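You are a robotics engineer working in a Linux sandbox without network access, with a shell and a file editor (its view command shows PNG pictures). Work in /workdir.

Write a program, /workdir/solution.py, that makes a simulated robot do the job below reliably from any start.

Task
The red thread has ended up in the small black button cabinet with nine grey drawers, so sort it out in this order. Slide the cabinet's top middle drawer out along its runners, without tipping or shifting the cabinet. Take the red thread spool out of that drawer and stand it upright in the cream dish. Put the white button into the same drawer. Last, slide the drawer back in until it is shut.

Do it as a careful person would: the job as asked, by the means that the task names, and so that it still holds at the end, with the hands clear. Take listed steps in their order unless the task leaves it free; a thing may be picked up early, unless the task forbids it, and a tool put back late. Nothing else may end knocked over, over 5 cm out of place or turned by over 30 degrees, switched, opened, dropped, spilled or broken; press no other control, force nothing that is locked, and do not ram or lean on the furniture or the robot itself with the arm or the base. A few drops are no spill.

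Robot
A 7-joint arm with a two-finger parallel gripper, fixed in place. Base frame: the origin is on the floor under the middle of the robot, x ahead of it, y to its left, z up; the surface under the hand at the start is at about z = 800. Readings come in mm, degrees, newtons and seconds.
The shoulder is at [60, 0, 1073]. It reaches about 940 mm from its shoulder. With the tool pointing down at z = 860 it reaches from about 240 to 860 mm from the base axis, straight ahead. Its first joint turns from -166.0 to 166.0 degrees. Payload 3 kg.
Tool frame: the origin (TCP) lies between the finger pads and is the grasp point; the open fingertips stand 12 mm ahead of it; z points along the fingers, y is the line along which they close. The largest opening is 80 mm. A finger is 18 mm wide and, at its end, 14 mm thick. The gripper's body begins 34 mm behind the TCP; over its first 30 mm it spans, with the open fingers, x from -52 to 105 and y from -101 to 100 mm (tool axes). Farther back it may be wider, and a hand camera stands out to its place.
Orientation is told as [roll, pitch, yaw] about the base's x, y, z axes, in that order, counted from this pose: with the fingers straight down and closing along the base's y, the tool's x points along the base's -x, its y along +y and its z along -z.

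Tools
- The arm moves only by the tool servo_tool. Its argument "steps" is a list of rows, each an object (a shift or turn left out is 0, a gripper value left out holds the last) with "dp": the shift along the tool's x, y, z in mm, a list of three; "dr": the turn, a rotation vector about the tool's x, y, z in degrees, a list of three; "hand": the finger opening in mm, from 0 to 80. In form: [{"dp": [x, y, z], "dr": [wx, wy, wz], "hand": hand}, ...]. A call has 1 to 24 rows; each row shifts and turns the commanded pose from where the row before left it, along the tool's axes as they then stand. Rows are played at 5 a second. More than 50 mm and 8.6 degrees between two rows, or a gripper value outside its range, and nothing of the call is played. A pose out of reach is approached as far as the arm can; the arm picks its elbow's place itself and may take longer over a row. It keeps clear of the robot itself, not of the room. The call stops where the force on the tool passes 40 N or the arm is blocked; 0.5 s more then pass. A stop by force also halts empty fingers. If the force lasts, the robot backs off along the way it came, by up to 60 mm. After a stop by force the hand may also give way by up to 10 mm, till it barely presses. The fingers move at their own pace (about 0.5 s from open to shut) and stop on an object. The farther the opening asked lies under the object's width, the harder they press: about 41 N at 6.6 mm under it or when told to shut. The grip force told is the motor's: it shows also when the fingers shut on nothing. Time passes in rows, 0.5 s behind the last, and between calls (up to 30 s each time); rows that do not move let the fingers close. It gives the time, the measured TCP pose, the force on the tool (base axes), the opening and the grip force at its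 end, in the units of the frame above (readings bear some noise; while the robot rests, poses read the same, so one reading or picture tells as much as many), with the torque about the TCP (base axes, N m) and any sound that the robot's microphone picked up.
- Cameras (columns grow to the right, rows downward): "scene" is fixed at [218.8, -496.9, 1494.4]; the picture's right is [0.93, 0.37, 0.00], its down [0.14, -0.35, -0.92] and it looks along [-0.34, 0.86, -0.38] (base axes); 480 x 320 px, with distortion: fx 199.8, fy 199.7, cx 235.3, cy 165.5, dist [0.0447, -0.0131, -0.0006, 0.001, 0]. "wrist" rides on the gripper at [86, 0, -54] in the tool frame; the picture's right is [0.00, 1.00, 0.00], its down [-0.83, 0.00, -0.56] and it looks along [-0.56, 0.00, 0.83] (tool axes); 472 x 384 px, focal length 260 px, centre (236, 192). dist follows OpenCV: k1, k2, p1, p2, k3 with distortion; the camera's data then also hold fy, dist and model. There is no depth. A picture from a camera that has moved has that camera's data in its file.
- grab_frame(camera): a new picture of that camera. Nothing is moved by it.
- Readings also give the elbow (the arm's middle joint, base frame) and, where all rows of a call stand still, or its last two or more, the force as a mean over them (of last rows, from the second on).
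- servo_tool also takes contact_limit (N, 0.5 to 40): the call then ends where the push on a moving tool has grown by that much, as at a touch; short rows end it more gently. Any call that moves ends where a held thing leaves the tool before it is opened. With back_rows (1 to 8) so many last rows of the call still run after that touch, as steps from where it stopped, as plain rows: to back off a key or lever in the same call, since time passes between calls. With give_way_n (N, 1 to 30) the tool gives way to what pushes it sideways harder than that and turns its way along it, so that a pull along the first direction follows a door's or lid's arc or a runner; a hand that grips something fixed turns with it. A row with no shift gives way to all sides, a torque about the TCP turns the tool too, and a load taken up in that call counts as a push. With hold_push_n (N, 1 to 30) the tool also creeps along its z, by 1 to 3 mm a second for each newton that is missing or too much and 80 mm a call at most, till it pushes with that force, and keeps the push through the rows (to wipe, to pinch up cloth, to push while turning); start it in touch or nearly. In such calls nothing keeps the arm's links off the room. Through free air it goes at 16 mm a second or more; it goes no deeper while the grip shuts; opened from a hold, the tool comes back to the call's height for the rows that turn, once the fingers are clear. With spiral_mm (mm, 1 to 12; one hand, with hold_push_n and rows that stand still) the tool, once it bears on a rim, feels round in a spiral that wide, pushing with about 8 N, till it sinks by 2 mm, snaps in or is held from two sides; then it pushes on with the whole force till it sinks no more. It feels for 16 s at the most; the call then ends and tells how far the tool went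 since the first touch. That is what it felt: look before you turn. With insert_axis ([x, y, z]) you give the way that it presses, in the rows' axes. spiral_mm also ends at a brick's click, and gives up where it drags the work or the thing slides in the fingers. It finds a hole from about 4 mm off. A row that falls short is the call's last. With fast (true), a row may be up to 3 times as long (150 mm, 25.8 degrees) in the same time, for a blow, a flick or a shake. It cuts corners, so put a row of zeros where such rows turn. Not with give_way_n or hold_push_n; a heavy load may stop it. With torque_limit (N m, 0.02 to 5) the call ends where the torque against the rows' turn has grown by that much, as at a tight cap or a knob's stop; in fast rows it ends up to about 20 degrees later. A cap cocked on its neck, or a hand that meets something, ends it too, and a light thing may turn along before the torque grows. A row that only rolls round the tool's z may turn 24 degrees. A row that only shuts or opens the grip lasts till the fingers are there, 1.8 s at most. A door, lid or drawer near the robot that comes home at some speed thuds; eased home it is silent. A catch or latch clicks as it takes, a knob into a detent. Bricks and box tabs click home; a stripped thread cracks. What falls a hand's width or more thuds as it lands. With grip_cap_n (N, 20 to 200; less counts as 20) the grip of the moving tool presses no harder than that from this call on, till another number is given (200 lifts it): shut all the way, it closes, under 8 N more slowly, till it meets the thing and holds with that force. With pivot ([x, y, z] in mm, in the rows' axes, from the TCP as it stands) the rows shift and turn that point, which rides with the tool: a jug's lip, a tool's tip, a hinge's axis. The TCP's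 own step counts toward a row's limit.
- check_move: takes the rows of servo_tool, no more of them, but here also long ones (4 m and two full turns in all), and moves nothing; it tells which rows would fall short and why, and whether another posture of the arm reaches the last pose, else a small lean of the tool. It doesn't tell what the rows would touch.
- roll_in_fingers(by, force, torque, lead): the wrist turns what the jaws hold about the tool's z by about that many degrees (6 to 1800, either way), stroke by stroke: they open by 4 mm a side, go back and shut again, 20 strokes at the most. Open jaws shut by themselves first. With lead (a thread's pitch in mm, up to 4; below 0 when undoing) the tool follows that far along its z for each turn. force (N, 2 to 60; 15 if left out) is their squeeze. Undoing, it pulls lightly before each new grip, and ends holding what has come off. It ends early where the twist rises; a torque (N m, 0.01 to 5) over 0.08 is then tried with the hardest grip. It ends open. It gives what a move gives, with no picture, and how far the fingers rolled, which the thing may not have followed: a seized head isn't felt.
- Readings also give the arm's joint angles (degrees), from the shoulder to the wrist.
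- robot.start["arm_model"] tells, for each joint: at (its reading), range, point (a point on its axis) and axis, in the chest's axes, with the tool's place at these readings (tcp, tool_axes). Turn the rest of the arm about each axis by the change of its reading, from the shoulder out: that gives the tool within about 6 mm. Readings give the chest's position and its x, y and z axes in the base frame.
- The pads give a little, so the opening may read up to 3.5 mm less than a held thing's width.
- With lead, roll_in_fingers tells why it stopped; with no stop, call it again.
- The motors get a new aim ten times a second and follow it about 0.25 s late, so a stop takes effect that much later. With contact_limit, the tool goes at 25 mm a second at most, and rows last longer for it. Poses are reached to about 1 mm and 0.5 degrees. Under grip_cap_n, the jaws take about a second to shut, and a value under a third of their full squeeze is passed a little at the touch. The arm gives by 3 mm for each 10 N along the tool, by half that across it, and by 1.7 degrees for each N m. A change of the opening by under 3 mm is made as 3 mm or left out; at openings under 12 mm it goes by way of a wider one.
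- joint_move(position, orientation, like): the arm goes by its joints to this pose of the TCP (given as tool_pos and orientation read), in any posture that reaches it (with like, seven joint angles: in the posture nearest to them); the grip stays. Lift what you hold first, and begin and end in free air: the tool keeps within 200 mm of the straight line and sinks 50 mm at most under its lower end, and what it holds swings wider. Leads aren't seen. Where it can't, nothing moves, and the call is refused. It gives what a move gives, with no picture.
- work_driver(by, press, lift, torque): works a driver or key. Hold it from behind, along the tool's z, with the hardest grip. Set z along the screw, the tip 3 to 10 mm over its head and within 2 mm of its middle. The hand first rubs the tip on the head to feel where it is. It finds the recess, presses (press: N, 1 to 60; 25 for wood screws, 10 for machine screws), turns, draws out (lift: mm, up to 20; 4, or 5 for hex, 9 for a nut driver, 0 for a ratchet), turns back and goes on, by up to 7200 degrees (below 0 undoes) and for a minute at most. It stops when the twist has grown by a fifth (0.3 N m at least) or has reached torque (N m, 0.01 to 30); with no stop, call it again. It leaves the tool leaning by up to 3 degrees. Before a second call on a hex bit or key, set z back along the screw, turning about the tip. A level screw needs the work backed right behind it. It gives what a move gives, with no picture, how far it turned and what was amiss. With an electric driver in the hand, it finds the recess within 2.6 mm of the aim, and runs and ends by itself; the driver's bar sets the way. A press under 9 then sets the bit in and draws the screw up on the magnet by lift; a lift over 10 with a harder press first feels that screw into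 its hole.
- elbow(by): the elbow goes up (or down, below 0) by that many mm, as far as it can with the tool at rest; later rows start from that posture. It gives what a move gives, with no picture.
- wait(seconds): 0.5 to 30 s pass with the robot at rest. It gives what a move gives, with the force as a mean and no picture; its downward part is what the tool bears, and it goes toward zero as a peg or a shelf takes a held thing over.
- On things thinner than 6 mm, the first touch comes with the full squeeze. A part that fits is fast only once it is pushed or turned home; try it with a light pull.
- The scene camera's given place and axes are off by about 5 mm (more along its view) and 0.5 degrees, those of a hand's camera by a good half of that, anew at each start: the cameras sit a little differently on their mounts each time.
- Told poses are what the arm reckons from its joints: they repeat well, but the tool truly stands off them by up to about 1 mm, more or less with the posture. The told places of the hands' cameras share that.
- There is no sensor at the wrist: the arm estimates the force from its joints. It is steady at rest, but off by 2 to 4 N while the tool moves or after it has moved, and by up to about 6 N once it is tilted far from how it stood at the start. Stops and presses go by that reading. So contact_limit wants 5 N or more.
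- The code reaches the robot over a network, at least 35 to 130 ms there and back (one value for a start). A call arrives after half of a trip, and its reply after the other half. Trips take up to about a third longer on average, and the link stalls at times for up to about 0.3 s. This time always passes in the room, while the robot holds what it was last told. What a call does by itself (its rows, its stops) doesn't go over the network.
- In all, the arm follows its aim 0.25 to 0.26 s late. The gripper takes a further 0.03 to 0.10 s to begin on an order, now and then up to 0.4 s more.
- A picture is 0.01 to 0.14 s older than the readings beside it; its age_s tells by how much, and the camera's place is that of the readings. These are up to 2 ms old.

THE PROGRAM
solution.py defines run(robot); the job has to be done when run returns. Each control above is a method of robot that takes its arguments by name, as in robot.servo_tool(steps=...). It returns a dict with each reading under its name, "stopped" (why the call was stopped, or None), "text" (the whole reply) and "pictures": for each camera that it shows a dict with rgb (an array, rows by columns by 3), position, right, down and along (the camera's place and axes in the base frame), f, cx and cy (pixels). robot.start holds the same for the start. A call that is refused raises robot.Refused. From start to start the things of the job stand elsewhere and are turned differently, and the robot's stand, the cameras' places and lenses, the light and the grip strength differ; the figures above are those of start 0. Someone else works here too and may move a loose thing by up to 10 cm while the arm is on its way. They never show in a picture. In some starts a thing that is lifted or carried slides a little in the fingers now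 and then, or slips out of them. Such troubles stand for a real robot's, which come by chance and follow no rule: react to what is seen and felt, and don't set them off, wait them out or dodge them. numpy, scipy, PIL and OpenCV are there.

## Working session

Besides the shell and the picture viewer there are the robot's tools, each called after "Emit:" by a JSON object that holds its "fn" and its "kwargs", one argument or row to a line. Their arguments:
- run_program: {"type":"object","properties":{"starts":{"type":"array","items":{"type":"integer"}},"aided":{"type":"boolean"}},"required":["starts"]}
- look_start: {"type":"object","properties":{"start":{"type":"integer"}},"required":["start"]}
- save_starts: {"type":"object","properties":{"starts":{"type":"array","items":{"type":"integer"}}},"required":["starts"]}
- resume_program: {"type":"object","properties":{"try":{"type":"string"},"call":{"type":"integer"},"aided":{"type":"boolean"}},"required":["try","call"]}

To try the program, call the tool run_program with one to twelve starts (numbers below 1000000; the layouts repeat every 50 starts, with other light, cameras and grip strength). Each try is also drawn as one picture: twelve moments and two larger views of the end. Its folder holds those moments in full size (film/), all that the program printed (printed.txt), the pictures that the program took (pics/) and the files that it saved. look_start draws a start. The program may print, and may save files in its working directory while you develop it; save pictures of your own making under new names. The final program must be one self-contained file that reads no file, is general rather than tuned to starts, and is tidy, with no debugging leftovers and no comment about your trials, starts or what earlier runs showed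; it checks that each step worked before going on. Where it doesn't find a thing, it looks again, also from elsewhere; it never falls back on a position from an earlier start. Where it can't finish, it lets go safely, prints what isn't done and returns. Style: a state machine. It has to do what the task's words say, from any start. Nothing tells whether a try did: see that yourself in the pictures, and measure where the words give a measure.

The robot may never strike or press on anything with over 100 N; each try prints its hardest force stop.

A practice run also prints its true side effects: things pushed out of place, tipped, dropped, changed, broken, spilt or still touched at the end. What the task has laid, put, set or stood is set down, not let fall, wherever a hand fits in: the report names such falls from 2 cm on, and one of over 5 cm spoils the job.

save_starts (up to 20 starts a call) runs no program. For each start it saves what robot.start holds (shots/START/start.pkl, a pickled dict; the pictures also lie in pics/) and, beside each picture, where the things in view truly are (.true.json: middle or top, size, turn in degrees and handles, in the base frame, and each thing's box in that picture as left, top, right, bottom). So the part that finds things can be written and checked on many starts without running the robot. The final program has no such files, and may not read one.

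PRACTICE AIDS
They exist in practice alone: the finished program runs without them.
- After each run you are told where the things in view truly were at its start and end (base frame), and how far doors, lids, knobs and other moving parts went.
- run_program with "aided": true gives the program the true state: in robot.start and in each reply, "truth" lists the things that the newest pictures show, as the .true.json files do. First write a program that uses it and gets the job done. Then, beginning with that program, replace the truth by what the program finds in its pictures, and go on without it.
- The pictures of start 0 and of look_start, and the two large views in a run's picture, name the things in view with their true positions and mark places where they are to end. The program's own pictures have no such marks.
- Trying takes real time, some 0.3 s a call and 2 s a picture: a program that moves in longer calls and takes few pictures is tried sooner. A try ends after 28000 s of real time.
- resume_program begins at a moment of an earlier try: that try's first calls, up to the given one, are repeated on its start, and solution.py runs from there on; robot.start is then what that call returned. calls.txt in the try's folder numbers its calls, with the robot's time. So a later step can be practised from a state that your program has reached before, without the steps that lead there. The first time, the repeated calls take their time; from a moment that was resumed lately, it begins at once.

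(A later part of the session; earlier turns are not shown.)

```bash
cd /workdir; cat dev/src/a_base.py dev/src/b_vision.py dev/src/c_things.py
```

```text
import copy
import itertools
from collections import Counter, namedtuple
from contextlib import suppress
from dataclasses import dataclass, field, replace

import cv2
import numpy as np
from scipy.optimize import least_squares, minimize
from scipy.spatial.transform import Rotation

EX, EY, EZ = np.eye(3)
FINGERS_DOWN = np.diag([-1.0, 1.0, -1.0])

# Sizes of the things, in mm. Cabinet axes: x to the right, y into it, z up, from the foot of its face.
CABINET_HALF, CABINET_DEPTH, CABINET_HEIGHT = 150.0, 160.0, 240.0
COLUMNS, ROWS = (-98.7, 0.0, 98.7), (39.9, 118.6, 197.3)
FRONT_HALF_WIDTH, FRONT_HALF_HEIGHT, FRONT_SET_BACK = 45.5, 35.5, 1.4
HANDLE_HALF, HANDLE_OUT, HANDLE_RISE = 28.0, 26.0, 5.7
DRAWER_WALL, DRAWER_FLOOR, DRAWER_RIM, DRAWER_TRAVEL = 2.2, 166.7, 232.8, 115.0
DISH_RADIUS, DISH_HEIGHT, DISH_FLOOR, DISH_FLAT = 55.0, 26.0, 6.5, 31.0
SPOOL_RADIUS, SPOOL_HEIGHT, THREAD_RADIUS, FLANGE = 14.0, 43.0, 12.3, 5.7
BUTTON_RADIUS, BUTTON_HEIGHT = 10.75, 4.0
BASKET_HEIGHT, BASKET_FLARE = 135.0, 22.0
SURFACE_GUESS = 800.0

TOUCH = 5.0          # the push that counts as a touch, in N
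NEEDS = (12, 7, 3)   # the gaps that the hand tries to keep, in turn
FOREARM_GAP = 20.0   # the gap that the forearm keeps
STAND_OFF = 60.0     # from this far back along the fingers it closes in on a thing
FREE_HEIGHT = 330.0  # this high over the surface, hand and load clear all things

NOTHING = np.zeros((0, 3))
UPRIGHT = SPOOL_HEIGHT / 2 * EZ

Pose = namedtuple("Pose", "point tool")
Hold = namedtuple("Hold", "tilt point")
Spool = namedtuple("Spool", "centre axis")
Floor = namedtuple("Floor", "middle reach")


def vec(*values):
    return np.array(values, float)


def unit(v):
    return v / np.maximum(np.linalg.norm(v, axis=-1, keepdims=True), 1e-9)


def turn(axis, degrees):
    return Rotation.from_euler(axis, degrees, degrees=True).as_matrix()


def aim(heading, tilt):
    """Tool axes with the camera facing along the heading and the fingers leaning that way by tilt."""
    return turn("z", heading) @ turn("y", -tilt) @ FINGERS_DOWN


def bearing(v):
    return np.degrees(np.arctan2(v[1], v[0]))


def backed(pose, by):
    return Pose(pose.point - by * pose.tool[:, 2], pose.tool)


def grid(*axes):
    return np.stack(np.meshgrid(*axes, indexing="ij"), -1).reshape(-1, len(axes))


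def drawer_box(out):
    return (-FRONT_HALF_WIDTH, -out, ROWS[2] - FRONT_HALF_HEIGHT), (FRONT_HALF_WIDTH, 0, DRAWER_RIM)


class Cabinet:
    """The cabinet's place; converts between its axes and the base frame."""

    def __init__(self, x, y, z, yaw):
        self.place = vec(x, y, z, yaw)
        self.foot = vec(x, y, z)
        self.axes = turn("z", yaw)
        self.facing = 90.0 + yaw

    def world(self, points):
        return np.asarray(points, float) @ self.axes.T + self.foot

    def local(self, points):
        return (np.asarray(points, float) - self.foot) @ self.axes

    def corners(self, box):
        return self.world(grid(*zip(*box)))


# ---------------------------------------------------------------- vision

class View:
    """One picture of the hand camera, whose told place is corrected by the mount's error."""

    def __init__(self, picture, tcp, tool, opening, mount):
        self.rgb = picture["rgb"].astype(np.float32)
        self.grey = cv2.GaussianBlur(self.rgb.mean(2), (0, 0), 0.6)
        self.pale = cv2.GaussianBlur(self.rgb.min(2), (0, 0), 0.6)
        self.axes = np.array([picture["right"], picture["down"], picture["along"]], float)
        self.position = np.asarray(picture["position"], float) + tool @ mount
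        self.focal = picture["f"]
        self.centre = vec(picture["cx"], picture["cy"]) - 0.5
        self.tcp, self.tool, self.opening = tcp, tool, opening
        self.free = np.ones(self.grey.shape, np.uint8)
        for side in (-1, 1):
            pad = grid((-10, 10), side * (opening / 2 + vec(-1, 16)), (-6, 13))
            shank = np.vstack([grid((-11, 11), side * (opening / 2 + vec(7, 17)), (-4,)),
                               grid((-12, 12), side * (opening / 2 + vec(10, 31)), (-21, -32))])
            self.hide(tcp + pad @ tool.T)
            self.hide(tcp + shank @ tool.T)

    def hide(self, corners):
        pixels = np.clip(self.project(corners), -5000, 5000)
        cv2.fillConvexPoly(self.free, cv2.convexHull(pixels.round().astype(np.int32)), 0)

    def without(self, *things):
        """The same view, less the parts that these convex things (arrays of corners) cover."""
        other = copy.copy(self)
        other.free = self.free.copy()
        for corners in things:
            other.hide(corners)
        return other

    def project(self, points):
        seen = (points - self.position) @ self.axes.T
        return self.focal * seen[..., :2] / np.maximum(seen[..., 2:], 1e-3) + self.centre

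    def ray(self, pixels):
        flat = (np.asarray(pixels, float) - self.centre) / self.focal
        return flat @ self.axes[:2] + self.axes[2]

    def at_height(self, pixels, z):
        ray = self.ray(pixels)
        return self.position + ray * (z - self.position[2]) / np.minimum(ray[..., 2:], -1e-6)

    @staticmethod
    def read(image, pixels):
        """The image's values at an array of pixels, rows by columns by 2; zero outside it."""
        return cv2.remap(image, np.clip(pixels, -9, 9999).astype(np.float32), None, cv2.INTER_LINEAR)

    def shows(self, points):
        return self.read(self.free, self.project(points)) > 0


def line_edge(start, end, bright, count=6):
    """Edge samples along a line: each has a point, a tangent and the direction of the brighter side."""
    share = (np.arange(count)[:, None] + 1.0) / (count + 1)
    start, end = np.asarray(start, float), np.asarray(end, float)
    return np.stack(np.broadcast_arrays(start + share * (end - start), unit(end - start), bright), 1)


def disc_edge(radius, count=48):
    """Edge samples round a bright level disc."""
    angle = np.arange(count) * 2 * np.pi / count
    out = np.stack([np.cos(angle), np.sin(angle), 0 * angle], 1)
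    return np.stack([radius * out, np.cross(EZ, out), -out], 1)


def placed(edges, origin, axes=np.eye(3)):
    edges = edges @ axes.T
    edges[:, 0] += origin
    return edges


def edge_profiles(view, edges, reach):
    """For each sample: its pixel, its normal, the steps along that and the relative rise of brightness there."""
    pixel = view.project(edges[:, 0])
    tangent = unit(view.project(edges[:, 0] + 0.1 * edges[:, 1]) - pixel)
    normal = tangent[:, ::-1] * (1, -1)
    normal *= np.sign(np.sum(normal * (view.project(edges[:, 0] + 0.1 * edges[:, 2]) - pixel), 1))[:, None]
    steps = np.arange(-reach - 1, reach + 1.1, 0.5)
    across = pixel[:, None] + steps[:, None] * normal[:, None]
    profile = sum(view.read(view.grey, across + k * tangent[:, None]) for k in (-1, 0, 1)) / 3
    rise = (profile[:, 4:] - profile[:, :-4]) / (profile.mean(1, keepdims=True) + 12)
    return pixel, normal, steps[2:-2], rise


def fit_edges(view, model, guess, spread, reaches=(6, 3, 2), weakest=0.1, masked=True):
    """Fits model(values) to the picture's edges. Gives the values, the share that agree and how many do."""
    guess, spread = np.asarray(guess, float), np.asarray(spread, float)
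    values = guess
    for reach in reaches:
        edges = model(values)
        pixel, normal, steps, rise = edge_profiles(view, edges, reach)
        best = np.argmax(rise * (1 - 0.4 * (steps / reach) ** 2), 1)
        weight = np.maximum(rise, 0) ** 2 * (np.abs(steps - steps[best, None]) < 1.3) + 1e-12
        found = pixel + normal * ((weight @ steps) / weight.sum(1))[:, None]
        seen = np.all((pixel > reach + 1) & (pixel < vec(*view.grey.shape[::-1]) - reach - 2), 1)
        if masked:
            seen &= view.shows(edges[None, :, 0])[0]
        strong = seen & (rise[np.arange(len(best)), best] > weakest)
        if strong.sum() < 6:
            return guess, 0.0, 0

        def misses(trial):
            return np.sum(normal * (view.project(model(trial)[:, 0]) - found), 1)[strong]

        def cost(trial):
            miss = misses(trial) / (reach / 4)
            return np.concatenate([np.sign(miss) * np.sqrt(np.log1p(miss ** 2)), (trial - guess) / spread])

        values = least_squares(cost, values, x_scale=spread, max_nfev=20).x
    agree = int(np.sum(np.abs(misses(values)) < 1.2))
    return values, agree / seen.sum(), agree


def find_mount_error(view):
    """How far the camera sits from its told place, in tool axes, by the line where pad meets finger."""
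    edges, pads, metal = [], [], []
    for side in (-1, 1):
        mirror, out = vec(1, side, 1), view.opening / 2 * EY
        tip, heel, back = (vec((9.5, 8.9, 8.8), (9.5, 9.0, -5.2), (-11, 8.6, -5.2)) + out) * mirror
        edges += [line_edge(tip, heel, side * EY, 10), line_edge(heel, back, side * EY, 10)]
        pads.append((grid((9.5,), (3, 5.5, 8), (-4, 1, 6)) + out) * mirror)
        metal.append((np.vstack([grid((9.5,), (10.2,), (-4, 1, 6)), grid((-6, 0, 6), (10.2,), (-5.2,))]) + out) * mirror)
    edges = np.vstack(edges)
    shifts = np.arange(-8, 8.1, 0.5)
    errors = grid(shifts, shifts, np.arange(-12, 13, 2)) @ view.axes @ view.tool

    def tones(points):
        return np.log(view.read(view.grey, view.project(view.tcp + (points - errors[:, None]) @ view.tool.T)) + 8)

    contrast = np.minimum(*[tones(light).min(1) - tones(dark).max(1) for light, dark in zip(metal, pads)])
    guess = errors[np.argmax(np.minimum(contrast, 0.5) - np.sum((errors / 40) ** 2, 1))]
    error, share, _ = fit_edges(view, lambda e: placed(edges, view.tcp - view.tool @ e, view.tool),
                                guess, (4, 4, 4), (5, 3, 2), masked=False)
    return error if share > 0.85 else None


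def front_edges(column, row):
    corners = [vec(column + a * FRONT_HALF_WIDTH, FRONT_SET_BACK, row + b * FRONT_HALF_HEIGHT)
               for a, b in ((-1, -1), (1, -1), (1, 1), (-1, 1), (-1, -1))]
    return np.vstack([line_edge(a, b, inward) for a, b, inward in zip(corners, corners[1:], (EZ, -EX, -EZ, EX))])


OTHER_FRONTS = np.vstack([front_edges(c, r) for c in COLUMNS for r in ROWS if (c, r) != (COLUMNS[1], ROWS[2])])


def fit_cabinet(view, cabinet, drawer, spread, reaches):
    """The cabinet's place by the outlines of the eight drawers that stay shut, and the share that agree."""
    view = view.without(cabinet.corners(drawer_box(drawer)))
    place, share, count = fit_edges(view, lambda p: placed(OTHER_FRONTS, p[:3], turn("z", p[3])),
                                    cabinet.place, spread, reaches, weakest=0.2)
    return Cabinet(*place), share if count >= 40 else 0.0


def search_cabinet(view):
    """Looks for the pattern of nine light fronts on upright planes all round the camera."""
    cell = 5.0
    across, heights = np.arange(-CABINET_HALF, CABINET_HALF + 1, cell), np.arange(0, CABINET_HEIGHT + 1, cell)
    inside_x = np.clip((FRONT_HALF_WIDTH - np.abs(across[:, None] - COLUMNS).min(1)) / cell, 0, 1)
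    inside_z = np.clip((FRONT_HALF_HEIGHT - np.abs(heights[:, None] - ROWS).min(1)) / cell, 0, 1)
    pattern = cv2.GaussianBlur(np.outer(inside_z, inside_x).astype(np.float32), (0, 0), 0.8)
    tone = np.log(view.grey + 15)
    sideways = np.arange(-650, 651, cell)
    looking = np.degrees(np.arctan2(view.axes[2, 1], view.axes[2, 0]))
    hits = []
    for yaw in looking - 90 + np.arange(-70, 71, 7):
        axes = turn("z", yaw)
        plane = sideways[:, None] * axes[:, 0] + heights[:, None, None] * EZ
        for distance in np.arange(100, 720, 8):
            origin = vec(*view.position[:2], SURFACE_GUESS) + distance * axes[:, 1]
            flat = view.read(tone, view.project(origin + plane))
            flat = np.where(flat > 2, flat, tone.mean()).astype(np.float32)
            match = cv2.matchTemplate(flat, pattern, cv2.TM_CCOEFF)[0] / (pattern.size * pattern.std())
            match = np.minimum(cv2.matchTemplate(flat, pattern, cv2.TM_CCOEFF_NORMED)[0], 4 * match)
            best = int(np.argmax(match))
            hits.append((match[best], Cabinet(*(origin + (sideways[best] + CABINET_HALF) * axes[:, 0]), yaw)))
    hits.sort(key=lambda hit: -hit[0])
    for drawer in (0, DRAWER_TRAVEL):
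        fits = [fit_cabinet(view, cabinet, drawer, (20, 20, 5, 8), (5, 4, 3, 2)) for _, cabinet in hits[:5]]
        cabinet, share = max(fits, key=lambda fit: fit[1])
        if share > 0.7:
            return cabinet, drawer
    return None


def measure_drawer(view, cabinet):
    """How far the top middle drawer is out, or None: by its front when nearly shut, else by its rim."""
    def fitted(edges, guess):
        (out,), _, count = fit_edges(view, lambda v: placed(edges, cabinet.world(-v[0] * EY), cabinet.axes),
                                     [guess], [10], (4, 2), weakest=0.08)
        return out, count / len(edges)

    out, share = fitted(front_edges(COLUMNS[1], ROWS[2]), 0.0)
    if share > 0.72:
        return max(out, 0.0)
    inner, wall = FRONT_HALF_WIDTH - DRAWER_WALL, DRAWER_WALL
    rim = line_edge((-inner, wall, DRAWER_RIM), (inner, wall, DRAWER_RIM), -EY, 12)

    def rating(out):
        sides = [line_edge((s * inner, wall, DRAWER_RIM), (s * inner, min(out, 45), DRAWER_RIM), s * EX) for s in (-1, 1)]
        edges = placed(np.vstack([rim] + sides), cabinet.world(-out * EY), cabinet.axes)
        rise = edge_profiles(view, edges, 1.5)[3].max(1)
        return rise[:12].clip(0.01, 0.6).prod() ** (1 / 12) * (0.08 + np.median(rise[12:]).clip(0, 0.2))

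    guess = max(np.arange(4.5, DRAWER_TRAVEL + 3, 1.5), key=rating)
    out, share = fitted(rim, guess)
    return out if share > 0.7 and rating(guess) > 0.02 else None


def level_map(centre, reach, cell, axes=np.eye(3)):
    steps = np.arange(-reach, reach + cell / 2, cell)
    return centre + grid(steps, steps, (0,)).reshape(len(steps), len(steps), 3) @ axes.T


def find_disc(view, around, reach, radius, band, faintest):
    """The middle of the best pale disc of that radius, level with and near the given point, or None."""
    points = level_map(around, reach + radius + band, band / 2)
    tone = np.where(view.shows(points), np.log(view.read(view.pale, view.project(points)) + 10), np.nan)
    contrasts = []
    for way in disc_edge(2 / band, 16)[:, 0, :2]:
        inside, outside = (np.roll(tone, np.round(-r * way).astype(int), (0, 1)) for r in (radius - band, radius + band))
        contrasts.append(np.clip(inside - outside, -0.5, 0.9))
    contrasts = np.sort(np.nan_to_num(contrasts, nan=0.1), 0)
    rating = np.where(np.linalg.norm(points - around, axis=2) <= reach, contrasts[1:12].mean(0), -1)
    outline = disc_edge(radius)
    for _ in range(4):
        best = np.unravel_index(np.argmax(rating), rating.shape)
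        if rating[best] < faintest:
            break
        (x, y, size), share, count = fit_edges(view, lambda v: placed(outline, (v[0], v[1], around[2]), v[2] * np.eye(3)),
                                               (*points[best][:2], 1.0), (band, band, 0.05), (5, 3, 2.5), weakest=0.06)
        if share > 0.6 and count >= 18 and abs(size - 1) < 0.12:
            return vec(x, y, around[2])
        rating[np.linalg.norm(points - points[best], axis=2) < radius] = -1
    return None


def spool_parts(origin, rays, spool):
    """Which of these rays meet the spool's thread first, and which one of its flanges."""
    height, climb = (origin - spool.centre) @ spool.axis, rays @ spool.axis + 1e-9
    offset, flat = origin - spool.centre - height * spool.axis, rays - np.outer(climb, spool.axis)
    a, b = np.sum(flat ** 2, 1), flat @ offset

    def distance(radius, low, high):
        square = b ** 2 - a * (offset @ offset - radius ** 2)
        root, ends = np.sqrt(np.maximum(square, 0)), ((low - height) / climb, (high - height) / climb)
        near, far = np.maximum((-b - root) / a, np.minimum(*ends)), np.minimum((root - b) / a, np.maximum(*ends))
        return np.where((square > 0) & (near < far), near, np.inf)

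    end, neck = SPOOL_HEIGHT / 2, SPOOL_HEIGHT / 2 - FLANGE
    thread = distance(THREAD_RADIUS, -neck, neck)
    flange = np.minimum(distance(SPOOL_RADIUS, neck, end), distance(SPOOL_RADIUS, -end, -neck))
    return thread < flange, flange < thread


def redness(view):
    """How much redder than its surroundings each pixel is, from -1 (not) to 1 (clearly)."""
    rgb = cv2.GaussianBlur(view.rgb, (0, 0), 0.7) + 6
    ratio = np.log(rgb[..., 0] / rgb[..., 1:].max(2))
    around = cv2.medianBlur((np.clip(ratio, 0, 0.45) * 255).astype(np.uint8), 71) / np.float32(255)
    return np.clip((ratio - around - 0.38) / 0.15, -1, 1)


class SpoolPatch:
    """The part of a picture round a point, to hold spool poses against."""

    def __init__(self, view, red, point):
        size = 36 * view.focal / ((point - view.position) @ view.axes[2])
        span = np.linspace(-size, size, 70)
        pixels = (view.project(point) + grid(span, span))[None]
        self.origin, self.rays = view.position, view.ray(pixels[0])
        self.free, self.colours = view.read(view.free, pixels)[0] > 0, view.read(view.rgb, pixels)[0]
        self.red = np.maximum(view.read(red, pixels)[0], np.where(self.free, -1, 0))

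    def fit(self, model, guesses):
        def misfit(values):
            return -self.red[spool_parts(self.origin, self.rays, model(values))[0]].sum()

        start = np.asarray(min(guesses, key=misfit), float)
        simplex = start + np.vstack([0 * start, 2 * np.eye(len(start))])
        return model(minimize(misfit, start, method="Nelder-Mead",
                              options={"initial_simplex": simplex, "xatol": 0.15, "fatol": 2}).x)

    def agreement(self, spool):
        """The overlap of the red with the spool's thread, from 0 to 1; 0 where its flanges aren't pale."""
        thread, flange = spool_parts(self.origin, self.rays, spool)
        both, flange = thread & (self.red > 0), flange & self.free
        if both.sum() < 20 or not flange.any():
            return 0.0
        if np.quantile(self.colours[flange].min(1), 0.6) < 0.65 * np.median(self.colours[both, 0]):
            return 0.0
        return both.sum() / np.sum((thread & self.free) | (self.red > 0))


def find_flange(view, around, reach):
    """A spool that stands near this middle, by its upper flange: a pale disc with a dark hole. Or None."""
    rise = (SPOOL_HEIGHT / 2 - 2.5) * EZ
    flange = find_disc(view, around + rise, reach, SPOOL_RADIUS, 3, 0.15)
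    if flange is None:
        return None
    top = flange - rise + UPRIGHT
    hole, ring = (view.read(view.grey, view.project(p)) for p in (level_map(top, 3, 1), top + disc_edge(9)[None, :, 0]))
    return Spool(flange - rise, EZ) if hole.min() < 0.75 * np.median(ring) else None


def find_spools(view, floor):
    """What may be the spool, standing or lying on this floor, the likeliest first."""
    red, rated = redness(view), [(0.85, find_flange(view, floor.middle + UPRIGHT, floor.reach))]
    count, _, stats, middles = cv2.connectedComponentsWithStats((red > 0).astype(np.uint8))
    for blob in range(1, count):
        x, y, z = spot = view.at_height(middles[blob], floor.middle[2] + SPOOL_RADIUS)
        area = stats[blob, cv2.CC_STAT_AREA] * ((spot - view.position) @ view.axes[2] / view.focal) ** 2
        if not 30 < area < 1600 or np.linalg.norm((spot - floor.middle)[:2]) > floor.reach:
            continue
        patch, offsets = SpoolPatch(view, red, spot), (0, -4, 4, -8, 8)
        lying = patch.fit(lambda v: Spool(vec(v[0], v[1], z), turn("z", 5 * v[2])[:, 0]), grid((x,), (y,), range(0, 36, 3)))
        standing = patch.fit(lambda v: Spool(vec(*v, floor.middle[2]) + UPRIGHT, EZ), vec(x, y) + grid(offsets, offsets))
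        rated += [(patch.agreement(spool), spool) for spool in (lying, standing)]
        standing = find_flange(view, standing.centre, 12)
        if standing is not None:
            rated.append((patch.agreement(standing) + 0.45, standing))
    return [spool for rating, spool in sorted(rated, key=lambda pair: -pair[0]) if spool and rating > 0.55]


def map_surface(view, cabinet):
    """The outline of the top in front of the cabinet, its bare spots, each with its room, and boxes round baskets."""
    cell = 2.5
    points = level_map(cabinet.world((0, -150, 0)), 350, cell, cabinet.axes)
    local = cabinet.local(points)
    body = cabinet.world(grid((-CABINET_HALF, CABINET_HALF), (0, CABINET_DEPTH), (0, CABINET_HEIGHT)))
    seen = view.without(body).shows(points)
    red, green, blue = np.log(cv2.GaussianBlur(view.read(view.rgb, view.project(points)), (0, 0), 1.2) + 6).transpose(2, 0, 1)
    before = seen & (np.abs(local[..., 0]) < CABINET_HALF) & (local[..., 1] > -220)
    warmth, yellow, light = (part - np.median(part[before]) for part in (red - green, green - blue, green))
    bare = seen & (np.abs(warmth) < 0.13) & (np.abs(yellow) < 0.12) & (np.abs(light) < 0.6)
    bare = cv2.medianBlur(bare.astype(np.uint8), 5)
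    room = cv2.distanceTransform(bare, cv2.DIST_L2, 5) * cell
    spots = np.concatenate([points, room[..., None]], 2)[::8, ::8].reshape(-1, 4)
    _, patches = cv2.connectedComponents((room > 2 * cell).astype(np.uint8))
    outline = cv2.convexHull(points[patches == np.argmax(np.bincount(patches[before & (patches > 0)]))][:, :2].astype(np.float32))

    wicker = cv2.morphologyEx((seen & (yellow > 0.17) & (light < 0.3)).astype(np.uint8), cv2.MORPH_CLOSE, np.ones((7, 7)))
    count, labels = cv2.connectedComponents(cv2.morphologyEx(wicker, cv2.MORPH_OPEN, np.ones((9, 9))))
    baskets = []
    for foot in (local[labels == k] for k in range(1, count)):
        if len(foot) * cell ** 2 > 5000:
            baskets.append((foot.min(0) - BASKET_FLARE, foot.max(0) + vec(BASKET_FLARE, BASKET_FLARE, BASKET_HEIGHT)))
    return outline, spots[spots[:, 3] > 20], baskets
```

```bash
cd /workdir; cat dev/src/d_arm.py dev/src/e_plan.py dev/src/hooks.py; cat dev/sub.py; cat dev/sum.py
```

```text
# ---------------------------------------------------------------- the arm

def twist(start, end):
    return Rotation.from_matrix(start.T @ end).as_rotvec(degrees=True)


def between(start, end, step, swing):
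    """Poses from start (left out) to end, at most step mm and swing degrees apart."""
    shift, spin = end.point - start.point, twist(start.tool, end.tool)
    count = int(np.ceil(max(np.linalg.norm(shift) / step, np.linalg.norm(spin) / swing, 1e-6)))
    return [Pose(start.point + share * shift, start.tool @ Rotation.from_rotvec(share * spin, degrees=True).as_matrix())
            for share in np.arange(1, count + 1) / count]


class Linkage:
    """The arm's joints, to foresee the postures that a move leads through."""

    def __init__(self, start):
        model, chest, axes = start["arm_model"], vec(*start["chest position"]), np.array(start["chest axes"])
        self.at, self.range = vec(*model["at"]), np.array(model["range"]) + (4, -4)
        self.range[3, 1], self.range[4] = 165, (-120, 120)  # the elbow stays off the body, the wrist doesn't flip
        self.points, self.axes = chest + model["point"] @ axes, unit(model["axis"] @ axes)
        self.pose = Pose(chest + model["tcp"] @ axes, (model["tool_axes"] @ axes).T)

    def frames(self, joints):
        """A point and the axis of each joint, and the tool's pose."""
        spin, shift, points, axes = np.eye(3), np.zeros(3), [], []
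        turns = Rotation.from_rotvec(self.axes * (joints - self.at)[:, None], degrees=True).as_matrix()
        for point, axis, joint in zip(self.points, self.axes, turns):
            points.append(spin @ point + shift)
            axes.append(spin @ axis)
            spin, shift = spin @ joint, shift + spin @ (point - joint @ point)
        return np.array(points), np.array(axes), Pose(spin @ self.pose.point + shift, spin @ self.pose.tool)

    def step(self, joints, goal):
        """The nearest joints that give a pose close by, or None where the arm would not get there."""
        for _ in range(4):
            points, axes, pose = self.frames(joints)
            miss = np.concatenate([(goal.point - pose.point) / 300, np.radians(pose.tool @ twist(pose.tool, goal.tool))])
            if np.linalg.norm(miss) < 0.003:
                return joints if np.all((joints > self.range[:, 0]) & (joints < self.range[:, 1])) else None
            rates = np.hstack([np.cross(axes, pose.point - points) / 300, axes])
            joints = joints + np.degrees(rates @ np.linalg.solve(rates.T @ rates + 1e-3 * np.eye(6), miss))
        return None

    def forearm(self, joints):
        """Balls that cover the forearm and the wrist joints: their middles and radii."""
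        points, axes, _ = self.frames(joints)
        aside, back, radii = vec((0, 0, 52), (45, 0, 56), (82, 0, 56), (90, 60, 38), (90, 120, 38), (0, 220, 62), (0, 300, 62)).T
        return points[5] + np.outer(aside, axes[5]) - np.outer(back, axes[4]), radii


class Arm:
    """Keeps the commanded pose and the newest readings, and turns poses into rows."""

    def __init__(self, robot):
        self.robot, self.linkage = robot, Linkage(robot.start)
        self.mount_errors = []
        self.note(robot.start)
        self.pose = self.actual
        self.look()

    def note(self, reply):
        self.actual = Pose(vec(*reply["tool_pos"]), turn("xyz", reply["orientation"]) @ FINGERS_DOWN)
        self.joints, self.opening = vec(*reply["joint angles"]), reply["opening"]

    def play(self, poses, openings, **limits):
        """Plays one row for each pose. False if the robot stopped or fell short on the way."""
        for first in range(0, len(poses), 24):
            rows = []
            for pose, opening in list(zip(poses, openings))[first:first + 24]:
                rows.append({"dp": ((pose.point - self.pose.point) @ self.pose.tool).tolist(),
                             "dr": twist(self.pose.tool, pose.tool).tolist()})
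                if opening is not None:
                    rows[-1]["hand"] = float(opening)
                self.pose = pose
            reply = self.robot.servo_tool(steps=rows, **limits)
            self.note(reply)
            if reply["stopped"] or "out of reach" in reply["text"]:
                self.pose = self.actual
                return False
        return True

    def go(self, point, tool=None, opening=None, step=45.0, **limits):
        poses = between(self.pose, Pose(point, self.pose.tool if tool is None else tool), step, 8.0)
        return self.play(poses, [opening] * len(poses), **limits)

    def shift(self, by, **options):
        return self.go(self.pose.point + by, **options)

    def feel(self, point, step=10.0):
        """Moves slowly to the point. False if something is touched first."""
        return self.go(point, step=step, contact_limit=TOUCH)

    def grip(self, opening):
        self.play([self.pose], [opening])
        return self.opening

    def swing(self, pose):
        """Goes through free air to the pose, in the plain posture with the elbow up."""
        angles = Rotation.from_matrix(pose.tool @ FINGERS_DOWN).as_euler("xyz", degrees=True)
        azimuth = bearing(pose.point - self.linkage.points[0])
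        like = [azimuth, -25, 0, 120, 0, 90, (azimuth - angles[2] + 225) % 360 - 225]
        self.note(self.robot.joint_move(position=pose.point.tolist(), orientation=angles.tolist(), like=like))
        self.pose = self.actual

    def look(self):
        """A new view. The first ones with open fingers also tell how the camera sits on its mount."""
        picture = self.robot.grab_frame(camera="wrist")["pictures"]["wrist"]
        if self.opening > 60 and len(self.mount_errors) < 7:
            error = find_mount_error(View(picture, *self.actual, self.opening, np.zeros(3)))
            self.mount_errors += [] if error is None else [error]
        return View(picture, *self.actual, self.opening, np.median(self.mount_errors or [np.zeros(3)], 0))


# ---------------------------------------------------------------- planning

def skin(low, high, spacing=5.0):
    """Points all over the surface of a box."""
    points = grid(*[np.linspace(a, b, int(np.ceil((b - a) / spacing)) + 1) for a, b in zip(low, high)])
    return points[np.any((points == low) | (points == high), 1)]


HAND = np.vstack([skin((-20, -102, -105), (20, 102, -34)), skin((-30, -102, -160), (30, -30, -45)),
                  skin((-52, -16, -80), (-30, 16, -41)),
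                  skin((-23, -13, -23), (0, 13, 0)) @ turn("y", -34).T + (96, 0, -48),
                  skin((0, -6, -6), (68, 6, 6)) @ turn("y", -17).T + (20, 0, -92)])
WRIST, WRIST_RADIUS = np.outer(np.arange(-130, -250, -12), EZ), 46.0
PAD = skin((-9, 0, -5), (9, 14.5, 12))
SHANK = np.vstack([skin((-10, 8, -15), (10, 21.5, -5)), skin((-10.5, 8, -34), (10.5, 26, -15))])
HEADINGS = np.union1d(np.arange(-45, 31, 5), np.arange(-135, 136, 15))
DISH_WALL = np.linspace((DISH_FLAT + 3, DISH_FLOOR), (DISH_RADIUS - 1, DISH_HEIGHT), 8) - (0, DISH_FLOOR)
DISH_OUTLINE = np.vstack([disc_edge(DISH_RADIUS + 2)[:, 0] + DISH_HEIGHT * EZ, disc_edge(DISH_FLAT + 5)[:, 0]]) - DISH_FLOOR * EZ


def spool_outline(spool):
    """Points on the rims of the spool's flanges."""
    side = unit(np.cross(spool.axis, min(np.eye(3), key=lambda axis: abs(axis @ spool.axis))))
    rim = disc_edge(SPOOL_RADIUS, 16)[:, 0] @ np.array([side, np.cross(spool.axis, side), spool.axis])
    return np.vstack([spool.centre + end * SPOOL_HEIGHT / 2 * spool.axis + rim for end in (-1, 1)])


@dataclass
class Scene:
    """What is known of the things: boxes are in the cabinet's axes, all else is in the base frame."""
    cabinet: Cabinet
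    drawer: float = 0.0
    dish: np.ndarray = None
    button: np.ndarray = None
    spool: Spool = None
    outline: np.ndarray = None
    spots: np.ndarray = None
    baskets: list = field(default_factory=list)

    def furniture(self):
        """Boxes round the cabinet, the drawer, its handle and the baskets."""
        handle = ROWS[2] + HANDLE_RISE
        return [((-CABINET_HALF, 0, 0), (CABINET_HALF, CABINET_DEPTH, CABINET_HEIGHT)),
                drawer_box(self.drawer),
                ((-HANDLE_HALF, -self.drawer - HANDLE_OUT, handle - 5), (HANDLE_HALF, -self.drawer, handle + 5)),
                *self.baskets]

    def boxes(self):
        """All that the hand keeps clear of, but for the dish."""
        width = COLUMNS[2] + HANDLE_HALF
        boxes = [((-999, -999, -99), (999, 999, 0)), ((-999, CABINET_DEPTH + 30, 0), (999, 999, 999))]
        boxes += [((-width, -HANDLE_OUT, row + HANDLE_RISE - 5), (width, 0, row + HANDLE_RISE + 5)) for row in ROWS]
        if self.spool is not None:
            outline = self.cabinet.local(spool_outline(self.spool))
            boxes.append((outline.min(0), outline.max(0)))
        if self.button is not None:
            half = vec(BUTTON_RADIUS, BUTTON_RADIUS, BUTTON_HEIGHT / 2)
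            boxes.append((self.cabinet.local(self.button) - half, self.cabinet.local(self.button) + half))
        return np.array(boxes + self.furniture(), np.float32)

    def is_over_top(self, point):
        return cv2.pointPolygonTest(self.outline, tuple(point[:2]), True) > -3


class Planner:
    """Finds poses and ways on which the arm, the hand and its load keep clear of the scene."""

    def __init__(self, arm, scene, opening, load=NOTHING):
        def both(finger):
            return [(finger + opening / 2 * EY) * (1, side, 1) for side in (-1, 1)]

        self.arm, self.scene, self.boxes = arm, scene, scene.boxes()
        self.hand, self.tips = np.vstack([HAND] + both(SHANK)), np.vstack([load] + both(PAD))

    def gap(self, points, radii=0.0):
        """The least gap between the scene and balls round these points."""
        local = self.scene.cabinet.local(points).T.astype(np.float32, order="C")
        outside = np.maximum(np.maximum(self.boxes[:, 0, :, None] - local, local - self.boxes[:, 1, :, None]), 0)
        squares = np.sum(outside ** 2, 1).min(0)
        if self.scene.dish is not None:
            x, y, z = (points - self.scene.dish).T
            to_wall = (np.hypot(x, y) - DISH_WALL[:, :1]) ** 2 + (z - DISH_WALL[:, 1:]) ** 2
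            squares = np.minimum(squares, to_wall.min(0))
        return np.min(np.sqrt(squares) - radii)

    def room(self, pose, landing=False):
        """The hand's gap at a pose. In a landing the pads and the load are meant to touch and are left out."""
        hand = self.hand if landing else np.vstack([self.hand, self.tips])
        return min(self.gap(pose.point + hand @ pose.tool.T), self.gap(pose.point + WRIST @ pose.tool.T, WRIST_RADIUS))

    def is_clear(self, way, least, landing=False):
        poses = [pose for start, end in zip(way, way[1:]) for pose in between(start, end, 15, 4)]
        return all(self.room(pose, landing) >= least(pose.point) for pose in poses[::4] + poses[2::4] + poses[1::2])

    def can_follow(self, way, mind_forearm=True):
        """Whether the arm gets along the way from its present posture without jerks, its forearm clear."""
        joints, linkage = self.arm.joints, self.arm.linkage
        least = min(FOREARM_GAP, self.gap(*linkage.forearm(joints)) - 3)
        for start, end in zip(way, way[1:]):
            for pose in between(start, end, 20, 5):
                before, joints = joints, linkage.step(joints, pose)
                if joints is None or np.abs(joints - before).max() > 30:
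                    return False
                if mind_forearm and self.gap(*linkage.forearm(joints)) < least:
                    return False
        return self.gap(*linkage.forearm(joints)) >= least

    def clear_ways(self, goal, need, climb=np.inf):
        """Those of some plain ways to the goal on which the hand keeps this gap, the shortest first."""
        start, cabinet = self.arm.pose, self.scene.cabinet
        ends = [(pose.point, self.room(pose) - 1) for pose in (start, goal)]

        def least(point):
            return min(need, *(room + 0.1 * np.linalg.norm(point - end) for end, room in ends))

        def ways_out(pose):
            if cabinet.local(pose.point)[2] > CABINET_HEIGHT:
                return [[pose]]
            outs = [backed(pose, 90)] + [Pose(pose.point - by * cabinet.axes[:, 1], pose.tool) for by in (60, 130)]
            return [[pose]] + [[pose, out] for out in outs if self.is_clear([pose, out], least)]

        def raised(pose):
            height = min(max(start.point[2], goal.point[2]) + climb, cabinet.foot[2] + FREE_HEIGHT)
            return Pose(vec(*pose.point[:2], max(height, pose.point[2])), aim(bearing(pose.tool[:, 1]) - 90, 0))

        ways = [leave + middle + arrive[::-1] for leave, arrive in itertools.product(ways_out(start), ways_out(goal))
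                for middle in ([], [raised(leave[-1])], [raised(arrive[-1])], [raised(leave[-1]), raised(arrive[-1])])]
        ways.sort(key=lambda way: sum(40 + np.linalg.norm(a.point - b.point) for a, b in zip(way, way[1:])))
        return (way[1:] for way in ways if self.is_clear(way, least))

    def way_to(self, goal, need, then=(), climb=np.inf):
        """The shortest clear way that the arm can follow and from whose end it can go on; or None."""
        ways = self.clear_ways(goal, need + 2, climb)
        return next((way for way in ways if self.can_follow([self.arm.pose, *way, *then])), None)

    def best_way(self, goal):
        return next(filter(None, (self.way_to(goal, need) for need in NEEDS)), None)

    def landing(self, poses, needs=NEEDS):
        """The first of these poses that has room and can be reached, and the way to its stand-off; or None."""
        def may_do(pose, need):
            above = Pose(vec(*pose.point[:2], pose.point[2] + 250), pose.tool)
            return (self.room(pose, landing=True) >= need
                    and self.is_clear([pose, backed(pose, STAND_OFF)], lambda _: need, landing=True)
                    and any(self.can_follow([self.arm.pose, *via, pose], False) for via in ([], [above], [backed(pose, 150)])))

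        low_down = self.scene.cabinet.local(self.arm.pose.point)[2] < CABINET_HEIGHT
        for need, climb in itertools.product(needs, (40, np.inf) if low_down else (np.inf,)):
            for pose in itertools.islice((pose for pose in poses if may_do(pose, need)), 12):
                way = self.way_to(backed(pose, STAND_OFF), need, [pose], climb)
                if way:
                    return pose, way
        return None

    def poses(self, holds, places):
        """Poses that bring a hold's point to a place, at any heading; early holds and places come first."""
        rated = []
        for (rank, hold), (order, place) in itertools.product(enumerate(holds), enumerate(places)):
            outward = bearing(place - self.arm.linkage.points[0])
            for heading in self.scene.cabinet.facing + HEADINGS:
                tool, askew = aim(heading, hold.tilt), abs((heading - outward + 180) % 360 - 180)
                rated.append((12 * rank + 4 * order + askew / 3, Pose(place - tool @ hold.point, tool)))
        return [pose for _, pose in sorted(rated, key=lambda pair: pair[0])]




# ======== development hooks ========
import pickle as _pk, builtins as _bi, time as _tm
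def dbg(*a):
    with open('log.txt','a') as f: _bi.print(*[np.round(x,1).tolist() if isinstance(x,np.ndarray) else (round(x,2) if isinstance(x,float) else x) for x in a],file=f)
def _truth(T):
    o=[]
    for t in T or []:
        n=t['name']
        if n=='button cabinet' and 'centre' in t: o.append(f"cab{t['centre']}y{t['yaw']}t{t['tilt']}")
        elif 'top centre' in n and 'now' in t: o.append(f"d={t['now']}")
        elif n=='thread spool' and 'centre' in t: o.append(f"spool{t['centre']}t{t['tilt']}")
        elif 'dish' in n and 'centre' in t: o.append(f"dish{t['centre']}")
        elif 'button' in n and 'centre' in t and 'cabinet' not in n: o.append(f"{n}{t['centre']}")
    return ' '.join(o).replace('.0,',',').replace('.0]',']')
class _Spy:
    def __init__(s,robot):
        s.r=robot; s.start=robot.start; s.Refused=robot.Refused; s.last=robot.start; s.rec=[]; s.n=0; s.state='start'
        s.keep('start',{},s.start)
    def keep(s,name,kw,rep):
        if 'tool_pos' in rep: s.last=rep
        d={k:s.last.get(k) for k in ('t','tool_pos','orientation','contact_force','torque','opening','joint angles','elbow')}
        d.update(call=s.n,name=name,kw=kw,stopped=rep.get('stopped'),truth=rep.get('truth'),text=rep.get('text'),state=s.state)
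        pics=rep.get('pictures') or {}
        if 'wrist' in pics: d['picture']=pics['wrist']
        if name=='start': d.update({k:rep.get(k) for k in ('arm_model','chest position','chest axes')})
        with open('rec.pkl','ab') as f: _pk.dump(d,f)
        if name not in('start','grab_frame'):
            txt=rep.get('text') or ''
            snd=[l[:80] for l in txt.split('\n') if 'sound' in l or 'heard' in l or 'out of reach' in l]
            dbg('  #%d'%s.n,name[:5],d['t'],d['tool_pos'],[round(a) for a in d['orientation']],'F',d['contact_force'],'op',d['opening'],'q',[round(a) for a in d['joint angles']],(d['stopped'] or '')[:90],*snd)
        elif name=='grab_frame':
            held=[]
            if 10<d['opening']<32:
                R=turn('xyz',d['orientation'])@FINGERS_DOWN
                for t in rep.get('truth') or []:
                    if 'centre' in t and np.linalg.norm(np.array(t['centre'])-d['tool_pos'])<40: held+=['HELD',t['name'],(np.array(t['centre'])-d['tool_pos'])@R,t.get('tilt')]
            dbg('  #%d'%s.n,'picture',_truth(rep.get('truth')),*held)
    def __getattr__(s,name):
        def f(**kw):
            rep=getattr(s.r,name)(**kw); s.n+=1; s.keep(name,kw,rep); return rep
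        return f
def _wrap(name):
    f=getattr(Job,name)
    def g(self,*a):
        self.arm.robot.state=name; t0=_tm.process_time()
        if name!='choose_step': dbg('STATE',name)
        try: r=f(self,*a)
        except Exception as e:
            dbg('TROUBLE',name,repr(e)); raise
        sc=self.scene
        if name in('survey',) and sc:
            L=lambda p: None if p is None else sc.cabinet.local(p)
            dbg('  SEEN cab',sc.cabinet.place,'d',float(sc.drawer),'dish',sc.dish,L(sc.dish),'button',sc.button,L(sc.button),'spool',*(sc.spool or [None]),'baskets',[np.round(b).tolist() for b in sc.baskets])
        if _tm.process_time()-t0>4: dbg('  cpu',name,_tm.process_time()-t0)
        return r
    g.__name__=name; setattr(Job,name,g)
for _n in 'find_cabinet survey choose_step pull_drawer spread_drawer centre_spool take_spool stand_spool park_spool pick_spool pick_lying_spool make_room pick_button park_button put_button shut_drawer give_up'.split():
    if hasattr(Job,_n): _wrap(_n)
_run=run
def run(robot):
    try: _run(_Spy(robot))
    except Exception:
        import traceback; dbg(traceback.format_exc()); print('CRASH',traceback.format_exc()[-600:])
def sub(path,*pairs):
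    path='/workdir/dev/src/'+path
    s=open(path).read()
    for a,b in zip(pairs[::2],pairs[1::2]):
        assert s.count(a)==1,(a,s.count(a))
        s=s.replace(a,b)
    open(path,'w').write(s)
def cut(path,start,end,new):
    path='/workdir/dev/src/'+path
    s=open(path).read(); assert s.count(start)==1,start
    a=s.index(start); b=s.index(end,a+1) if end else len(s)
    open(path,'w').write(s[:a]+new+s[b:])
import sys,glob,re
for d in sorted(glob.glob(f'/workdir/runs/{sys.argv[1]}_*'),key=lambda x:int(x.split('start')[1])):
    out=[]
    for l in open(d+'/log.txt'):
        if l.startswith('STATE'): n=l.split()[1]; out.append('.' if n=='survey' else n.replace('_drawer','').replace('_spool','S').replace('_button','B').replace('find_cabinet','find'))
        elif l.startswith('TROUBLE'): out.append('<<'+l.split(None,2)[2].strip()[8:60]+'>>')
        elif l.startswith('  #') and 'picture' not in l:
            n=l.split()[0]; tail=l.rsplit('] ',1)[1].strip()
            if tail and 'changed by as much' not in tail: out.append(f'[{n} {tail[:70]}]')
        elif 'Traceback' in l: out.append("CRASH")
        elif l.startswith('  cpu'): out.append('(cpu%.0f)'%float(l.split()[2]))
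    print(d.split('/')[-1],' '.join(out))
```

```bash
cd /workdir; python3 dev/sum.py 020; grep -n -A14 "STATE pick_button" runs/020_start24/log.txt | cut -c1-260 | head -70
```

```text
020_start21 find . pickB parkB . pull spread . takeS standS . pickB putB . shut [#92 heard: thud] .
020_start24 find . pull spread . takeS standS parkS pickS standS . pickB <<'the button was not gripped')>> . pickB putB . shut .
020_start26 find . pull spread . takeS standS parkS pickS standS . pickB putB . shut .
020_start28 find . pickB parkB . pull spread . takeS standS parkS pickS standS . pickB putB . shut .
020_start29 find . pull spread . takeS standS parkS pickS standS . pickB <<'the button was not gripped')>> . pickB putB . shut .
020_start30 find . pickB parkB . pull spread . takeS standS . pickB putB . shut [#93 heard: thud] .
020_start31 find . pickB parkB . pull spread . takeS standS . pickB putB . shut .
020_start32 find . pull spread . takeS standS parkS pickS (cpu6) standS . pickB putB . shut .
74:STATE pick_button
75-  #60 servo 88.4 [119.4, 485.9, 870.5] [0, -20, 65] F [-0.7, 0.3, -0.5] op 33.8 q [73, 10, 4, 147, -49, 6, 60] 
76-  #61 servo 89.4 [119.1, 546.4, 870.2] [0, -20, 65] F [-0.7, 0.2, -1.0] op 33.8 q [71, 17, 8, 137, -42, 10, 54] 
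77-  #62 picture d=108.5 spool[312, 546, 828]t0 button[129, 565, 802] dish[322, 547, 813] cab[229, 724, 920]y-90.0t0
78-  #63 servo 90.3 [125.5, 558.9, 844.8] [0, -20, 65] F [-0.3, -1.2, -0.6] op 33.8 q [74, 22, 5, 133, -46, 8, 57] 
79-  #64 servo 92.0 [129.0, 566.4, 820.8] [0, -20, 65] F [-0.6, -0.6, 0.2] op 33.8 q [76, 26, 2, 130, -48, 6, 60] 
80-  #65 servo 93.0 [129.1, 566.3, 816.8] [0, -20, 65] F [0.7, -0.4, -0.2] op 33.8 q [77, 27, 1, 130, -49, 6, 61] 
81-  #66 servo 95.2 [129.2, 566.3, 814.7] [0, -20, 65] F [0.3, -0.8, 1.6] op 33.8 q [77, 27, 1, 130, -49, 6, 61] stopped in row 8: the force on the tool changed by as much as was asked; the commanded pos
82-  #67 servo 96.1 [129.3, 566.4, 814.7] [0, -20, 65] F [0.4, -0.6, 1.1] op 33.8 q [77, 27, 1, 130, -49, 6, 61] 
83-  #68 servo 97.1 [129.3, 566.4, 814.7] [0, -20, 65] F [0.7, -0.1, 0.8] op 0.0 q [77, 27, 1, 130, -49, 6, 61] 
84-  #69 servo 98.1 [129.3, 566.4, 814.7] [0, -20, 65] F [0.7, -0.2, 0.9] op 34.1 q [77, 27, 1, 130, -49, 6, 61] 
85-  #70 servo 99.5 [120.3, 547.8, 871.3] [0, -20, 65] F [-0.5, 0.0, -1.6] op 34.1 q [71, 17, 9, 136, -42, 10, 54] 
86-TROUBLE pick_button Trouble('the button was not gripped')
87-STATE survey
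88-  #71 servo 100.6 [119.9, 488.4, 872.0] [0, -20, 65] F [-0.2, 1.6, -0.2] op 79.9 q [72, 10, 5, 147, -48, 6, 59] 
--
92:STATE pick_button
93-  #74 servo 105.8 [168.5, 464.5, 867.5] [0, -28, 55] F [0.0, -1.5, -1.3] op 34.1 q [50, 10, 20, 144, -96, 10, 107] 
94-  #75 servo 107.0 [168.9, 524.1, 866.9] [0, -28, 55] F [-2.1, 0.7, -1.6] op 34.1 q [52, 17, 21, 135, -85, 14, 97] 
95-  #76 picture d=108.5 spool[312, 546, 828]t0 button[186, 548, 802] dish[322, 547, 813] cab[229, 724, 920]y-90.0t0
96-  #77 servo 108.0 [180.5, 539.3, 844.2] [0, -28, 55] F [-0.1, 0.3, -0.2] op 34.1 q [52, 23, 20, 131, -90, 14, 100] 
97-  #78 servo 109.8 [187.2, 549.1, 822.1] [0, -28, 55] F [-2.5, -2.0, -1.2] op 34.1 q [53, 28, 19, 127, -94, 15, 103] 
98-  #79 servo 110.8 [187.2, 549.5, 818.6] [0, -28, 55] F [-1.9, 0.0, -1.8] op 34.1 q [53, 28, 19, 126, -95, 15, 104] 
99-  #80 servo 113.1 [187.3, 549.4, 814.9] [0, -28, 55] F [-0.7, -1.0, 0.7] op 33.8 q [53, 29, 19, 126, -96, 15, 105] stopped in row 9: the force on the tool changed by as much as was asked; the commanded pos
100-  #81 servo 113.9 [187.3, 549.4, 814.9] [0, -28, 55] F [-0.8, -0.6, 0.1] op 34.1 q [53, 29, 19, 126, -96, 15, 105] 
101-  #82 servo 114.9 [187.3, 549.4, 814.9] [0, -28, 55] F [-0.6, -0.4, 0.0] op 20.2 q [53, 29, 19, 126, -96, 15, 105] 
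102-  #83 servo 115.8 [187.1, 549.3, 821.0] [0, -28, 55] F [-1.0, -0.6, -2.0] op 20.2 q [53, 28, 19, 127, -94, 15, 103] 
103-  #84 servo 117.0 [172.5, 528.2, 870.0] [0, -28, 55] F [-0.9, -1.0, -1.7] op 20.2 q [51, 18, 22, 135, -84, 14, 95] 
104-STATE put_button
105-  #85 servo 118.2 [171.8, 468.4, 869.3] [0, -28, 55] F [-0.7, -1.1, -0.6] op 20.2 q [49, 11, 20, 143, -94, 10, 105] 
106-  #86 servo 120.5 [170.2, 467.9, 1129.8] [0, 0, 55] F [0.7, 0.6, 1.1] op 20.2 q [58, -14, 17, 125, 5, 69, 18] 
```

```bash
cd /workdir; grep -n -A14 "STATE pick_button" runs/020_start29/log.txt | cut -c1-260 | head -70
```

```text
73:STATE pick_button
74-  #59 servo 83.9 [381.2, 454.3, 1129.4] [0, 0, 0] F [-0.8, -1.7, -1.5] op 34.0 q [17, -1, 37, 111, 0, 70, 55] 
75-  #60 servo 85.8 [379.7, 455.0, 871.8] [0, 0, 0] F [-0.4, -0.7, -0.7] op 34.0 q [22, 22, 33, 126, -20, 37, 69] 
76-  #61 picture d=107.6 spool[280, 522, 828]t0 button[379, 456, 802] button[500, 420, 802] dish[278, 534, 813] cab[280, 724, 920]y-90.0t0
77-  #62 servo 86.7 [378.9, 456.8, 845.3] [0, 0, 0] F [-1.1, 0.9, -0.4] op 34.0 q [24, 26, 30, 125, -23, 34, 71] 
78-  #63 servo 88.3 [379.1, 457.1, 820.0] [0, 0, 0] F [-1.9, -0.3, 0.0] op 34.0 q [26, 29, 28, 124, -26, 32, 73] 
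79-  #64 servo 89.3 [379.5, 456.9, 815.8] [0, 0, 0] F [-1.0, 0.1, -0.5] op 34.0 q [26, 30, 28, 124, -26, 32, 73] 
80-  #65 servo 91.8 [379.2, 457.0, 812.5] [0, 0, 0] F [-1.3, 0.3, -0.1] op 34.0 q [26, 30, 27, 124, -26, 31, 73] stopped in row 9: the force on the tool changed by as much as was asked; the commanded pos
81-  #66 servo 92.5 [379.2, 457.0, 812.5] [0, 0, 0] F [-1.5, 0.3, -0.3] op 34.0 q [26, 30, 27, 124, -26, 31, 74] 
82-  #67 servo 93.7 [379.2, 457.0, 812.5] [0, 0, 0] F [-1.8, 0.5, -0.3] op 0.0 q [26, 30, 27, 124, -26, 31, 74] 
83-  #68 servo 94.7 [379.2, 457.0, 812.5] [0, 0, 0] F [-1.7, 0.4, -0.3] op 34.0 q [26, 30, 27, 124, -26, 31, 74] 
84-  #69 servo 96.1 [378.9, 456.4, 873.0] [0, 0, 0] F [-0.4, -1.1, -0.5] op 34.0 q [23, 22, 32, 125, -20, 37, 69] 
85-TROUBLE pick_button Trouble('the button was not gripped')
86-STATE survey
87-  #70 servo 97.9 [380.0, 456.4, 1130.9] [0, 0, 0] F [-0.4, -0.2, -1.8] op 79.8 q [17, -1, 38, 110, 0, 70, 55] 
--
91:STATE pick_button
92-  #73 servo 102.9 [313.8, 428.2, 959.6] [0, -15, 105] F [-0.6, -0.7, -1.1] op 34.0 q [27, -3, 31, 142, 24, 32, -66] 
93-  #74 servo 103.9 [308.3, 451.3, 872.2] [0, -15, 105] F [-1.6, 0.5, -0.4] op 34.0 q [30, 14, 30, 141, 14, 17, -60] 
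94-  #75 picture d=107.6 spool[280, 522, 828]t0 button[304, 463, 802] dish[278, 534, 813] button[500, 420, 802] cab[280, 724, 920]y-90.0t0
95-  #76 servo 104.8 [304.7, 460.0, 846.4] [0, -15, 105] F [-1.4, -1.9, -0.7] op 34.0 q [33, 18, 27, 140, 11, 13, -57] 
96-  #77 servo 106.4 [303.2, 466.4, 821.8] [0, -15, 104] F [-1.2, -0.6, -1.2] op 34.0 q [36, 23, 25, 138, 9, 10, -55] 
97-  #78 servo 107.4 [303.2, 466.7, 818.4] [0, -15, 105] F [-1.8, -0.9, -0.8] op 34.0 q [36, 24, 25, 138, 9, 10, -55] 
98-  #79 servo 109.7 [303.2, 466.4, 814.4] [0, -15, 104] F [-0.7, -2.0, -0.3] op 34.0 q [36, 24, 24, 138, 8, 9, -55] stopped in row 9: the force on the tool changed by as much as was asked; the commanded pos
99-  #80 servo 110.5 [303.2, 466.4, 814.4] [0, -15, 104] F [-0.6, -1.9, -0.5] op 34.0 q [36, 24, 24, 138, 8, 9, -55] 
100-  #81 servo 111.5 [303.2, 466.4, 814.4] [0, -15, 104] F [-0.6, -1.8, -0.4] op 19.9 q [36, 24, 24, 138, 8, 9, -55] 
101-  #82 servo 112.3 [303.0, 466.6, 820.9] [0, -15, 104] F [0.2, -0.5, -0.7] op 19.9 q [36, 23, 25, 138, 9, 10, -55] 
102-  #83 servo 113.6 [306.5, 452.9, 873.6] [0, -15, 105] F [-1.5, -0.7, -1.4] op 19.9 q [29, 14, 31, 141, 14, 17, -59] 
103-STATE put_button
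104-  #84 servo 114.7 [312.2, 429.5, 960.8] [0, -15, 104] F [-1.6, -0.8, -0.8] op 19.9 q [24, -3, 34, 142, 24, 32, -66] 
105-  #85 servo 116.0 [311.8, 429.4, 1130.3] [0, 0, 104] F [0.6, -0.5, -0.6] op 19.9 q [22, -14, 35, 122, 8, 69, -51] 
```

```bash
cd /workdir; grep -l -i "left the\|leaves\|slipped\|lost" runs/*/log.txt runs/*/calls.txt 2>/dev/null; grep -h -i -B6 -A3 "left the\|slipped\|lost" runs/*/log.txt | cut -c1-250 | head -60; ls runs | wc -l
```

```text
runs/013_start22/log.txt
  #9 servo 13.9 [307.2, 613.0, 815.0] [0, -31, 90] F [-0.4, 1.1, 2.4] op 60.1 q [49, 39, 23, 116, 39, -2, -65] stopped in row 7: the force on the tool changed by as much as was asked; the commanded pos
  #10 servo 14.7 [307.2, 613.1, 815.1] [0, -31, 90] F [0.0, 1.9, 1.5] op 60.1 q [49, 39, 23, 116, 39, -2, -65] 
  #11 servo 16.4 [307.2, 613.1, 816.1] [0, -31, 90] F [0.0, 2.0, 0.8] op 20.2 q [49, 39, 23, 116, 39, -2, -65] 
  #12 servo 17.2 [307.3, 613.1, 821.2] [0, -31, 90] F [0.5, 0.6, 0.0] op 20.2 q [50, 38, 23, 117, 39, -2, -65] 
  #13 servo 18.6 [307.3, 582.3, 873.0] [0, -31, 90] F [0.4, 1.7, 0.3] op 20.2 q [46, 28, 25, 125, 40, 1, -65] 
STATE park_button
  #14 servo 21.3 [230.3, 454.2, 1130.4] [0, 0, 70] F [0.4, 1.3, -0.5] op 0.0 q [67, -13, 2, 124, 0, 69, -1] stopped in row 7: the held thing left the tool; the commanded pose is now the measured one heard: thud
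TROUBLE park_button Trouble('the arm was stopped on its way')
STATE survey
  #15 servo 22.5 [331.5, 459.1, 1151.0] [0, 8, 90] F [0.4, 1.5, 1.3] op 79.9 q [63, -1, -2, 106, -4, 82, -29] 
62
```

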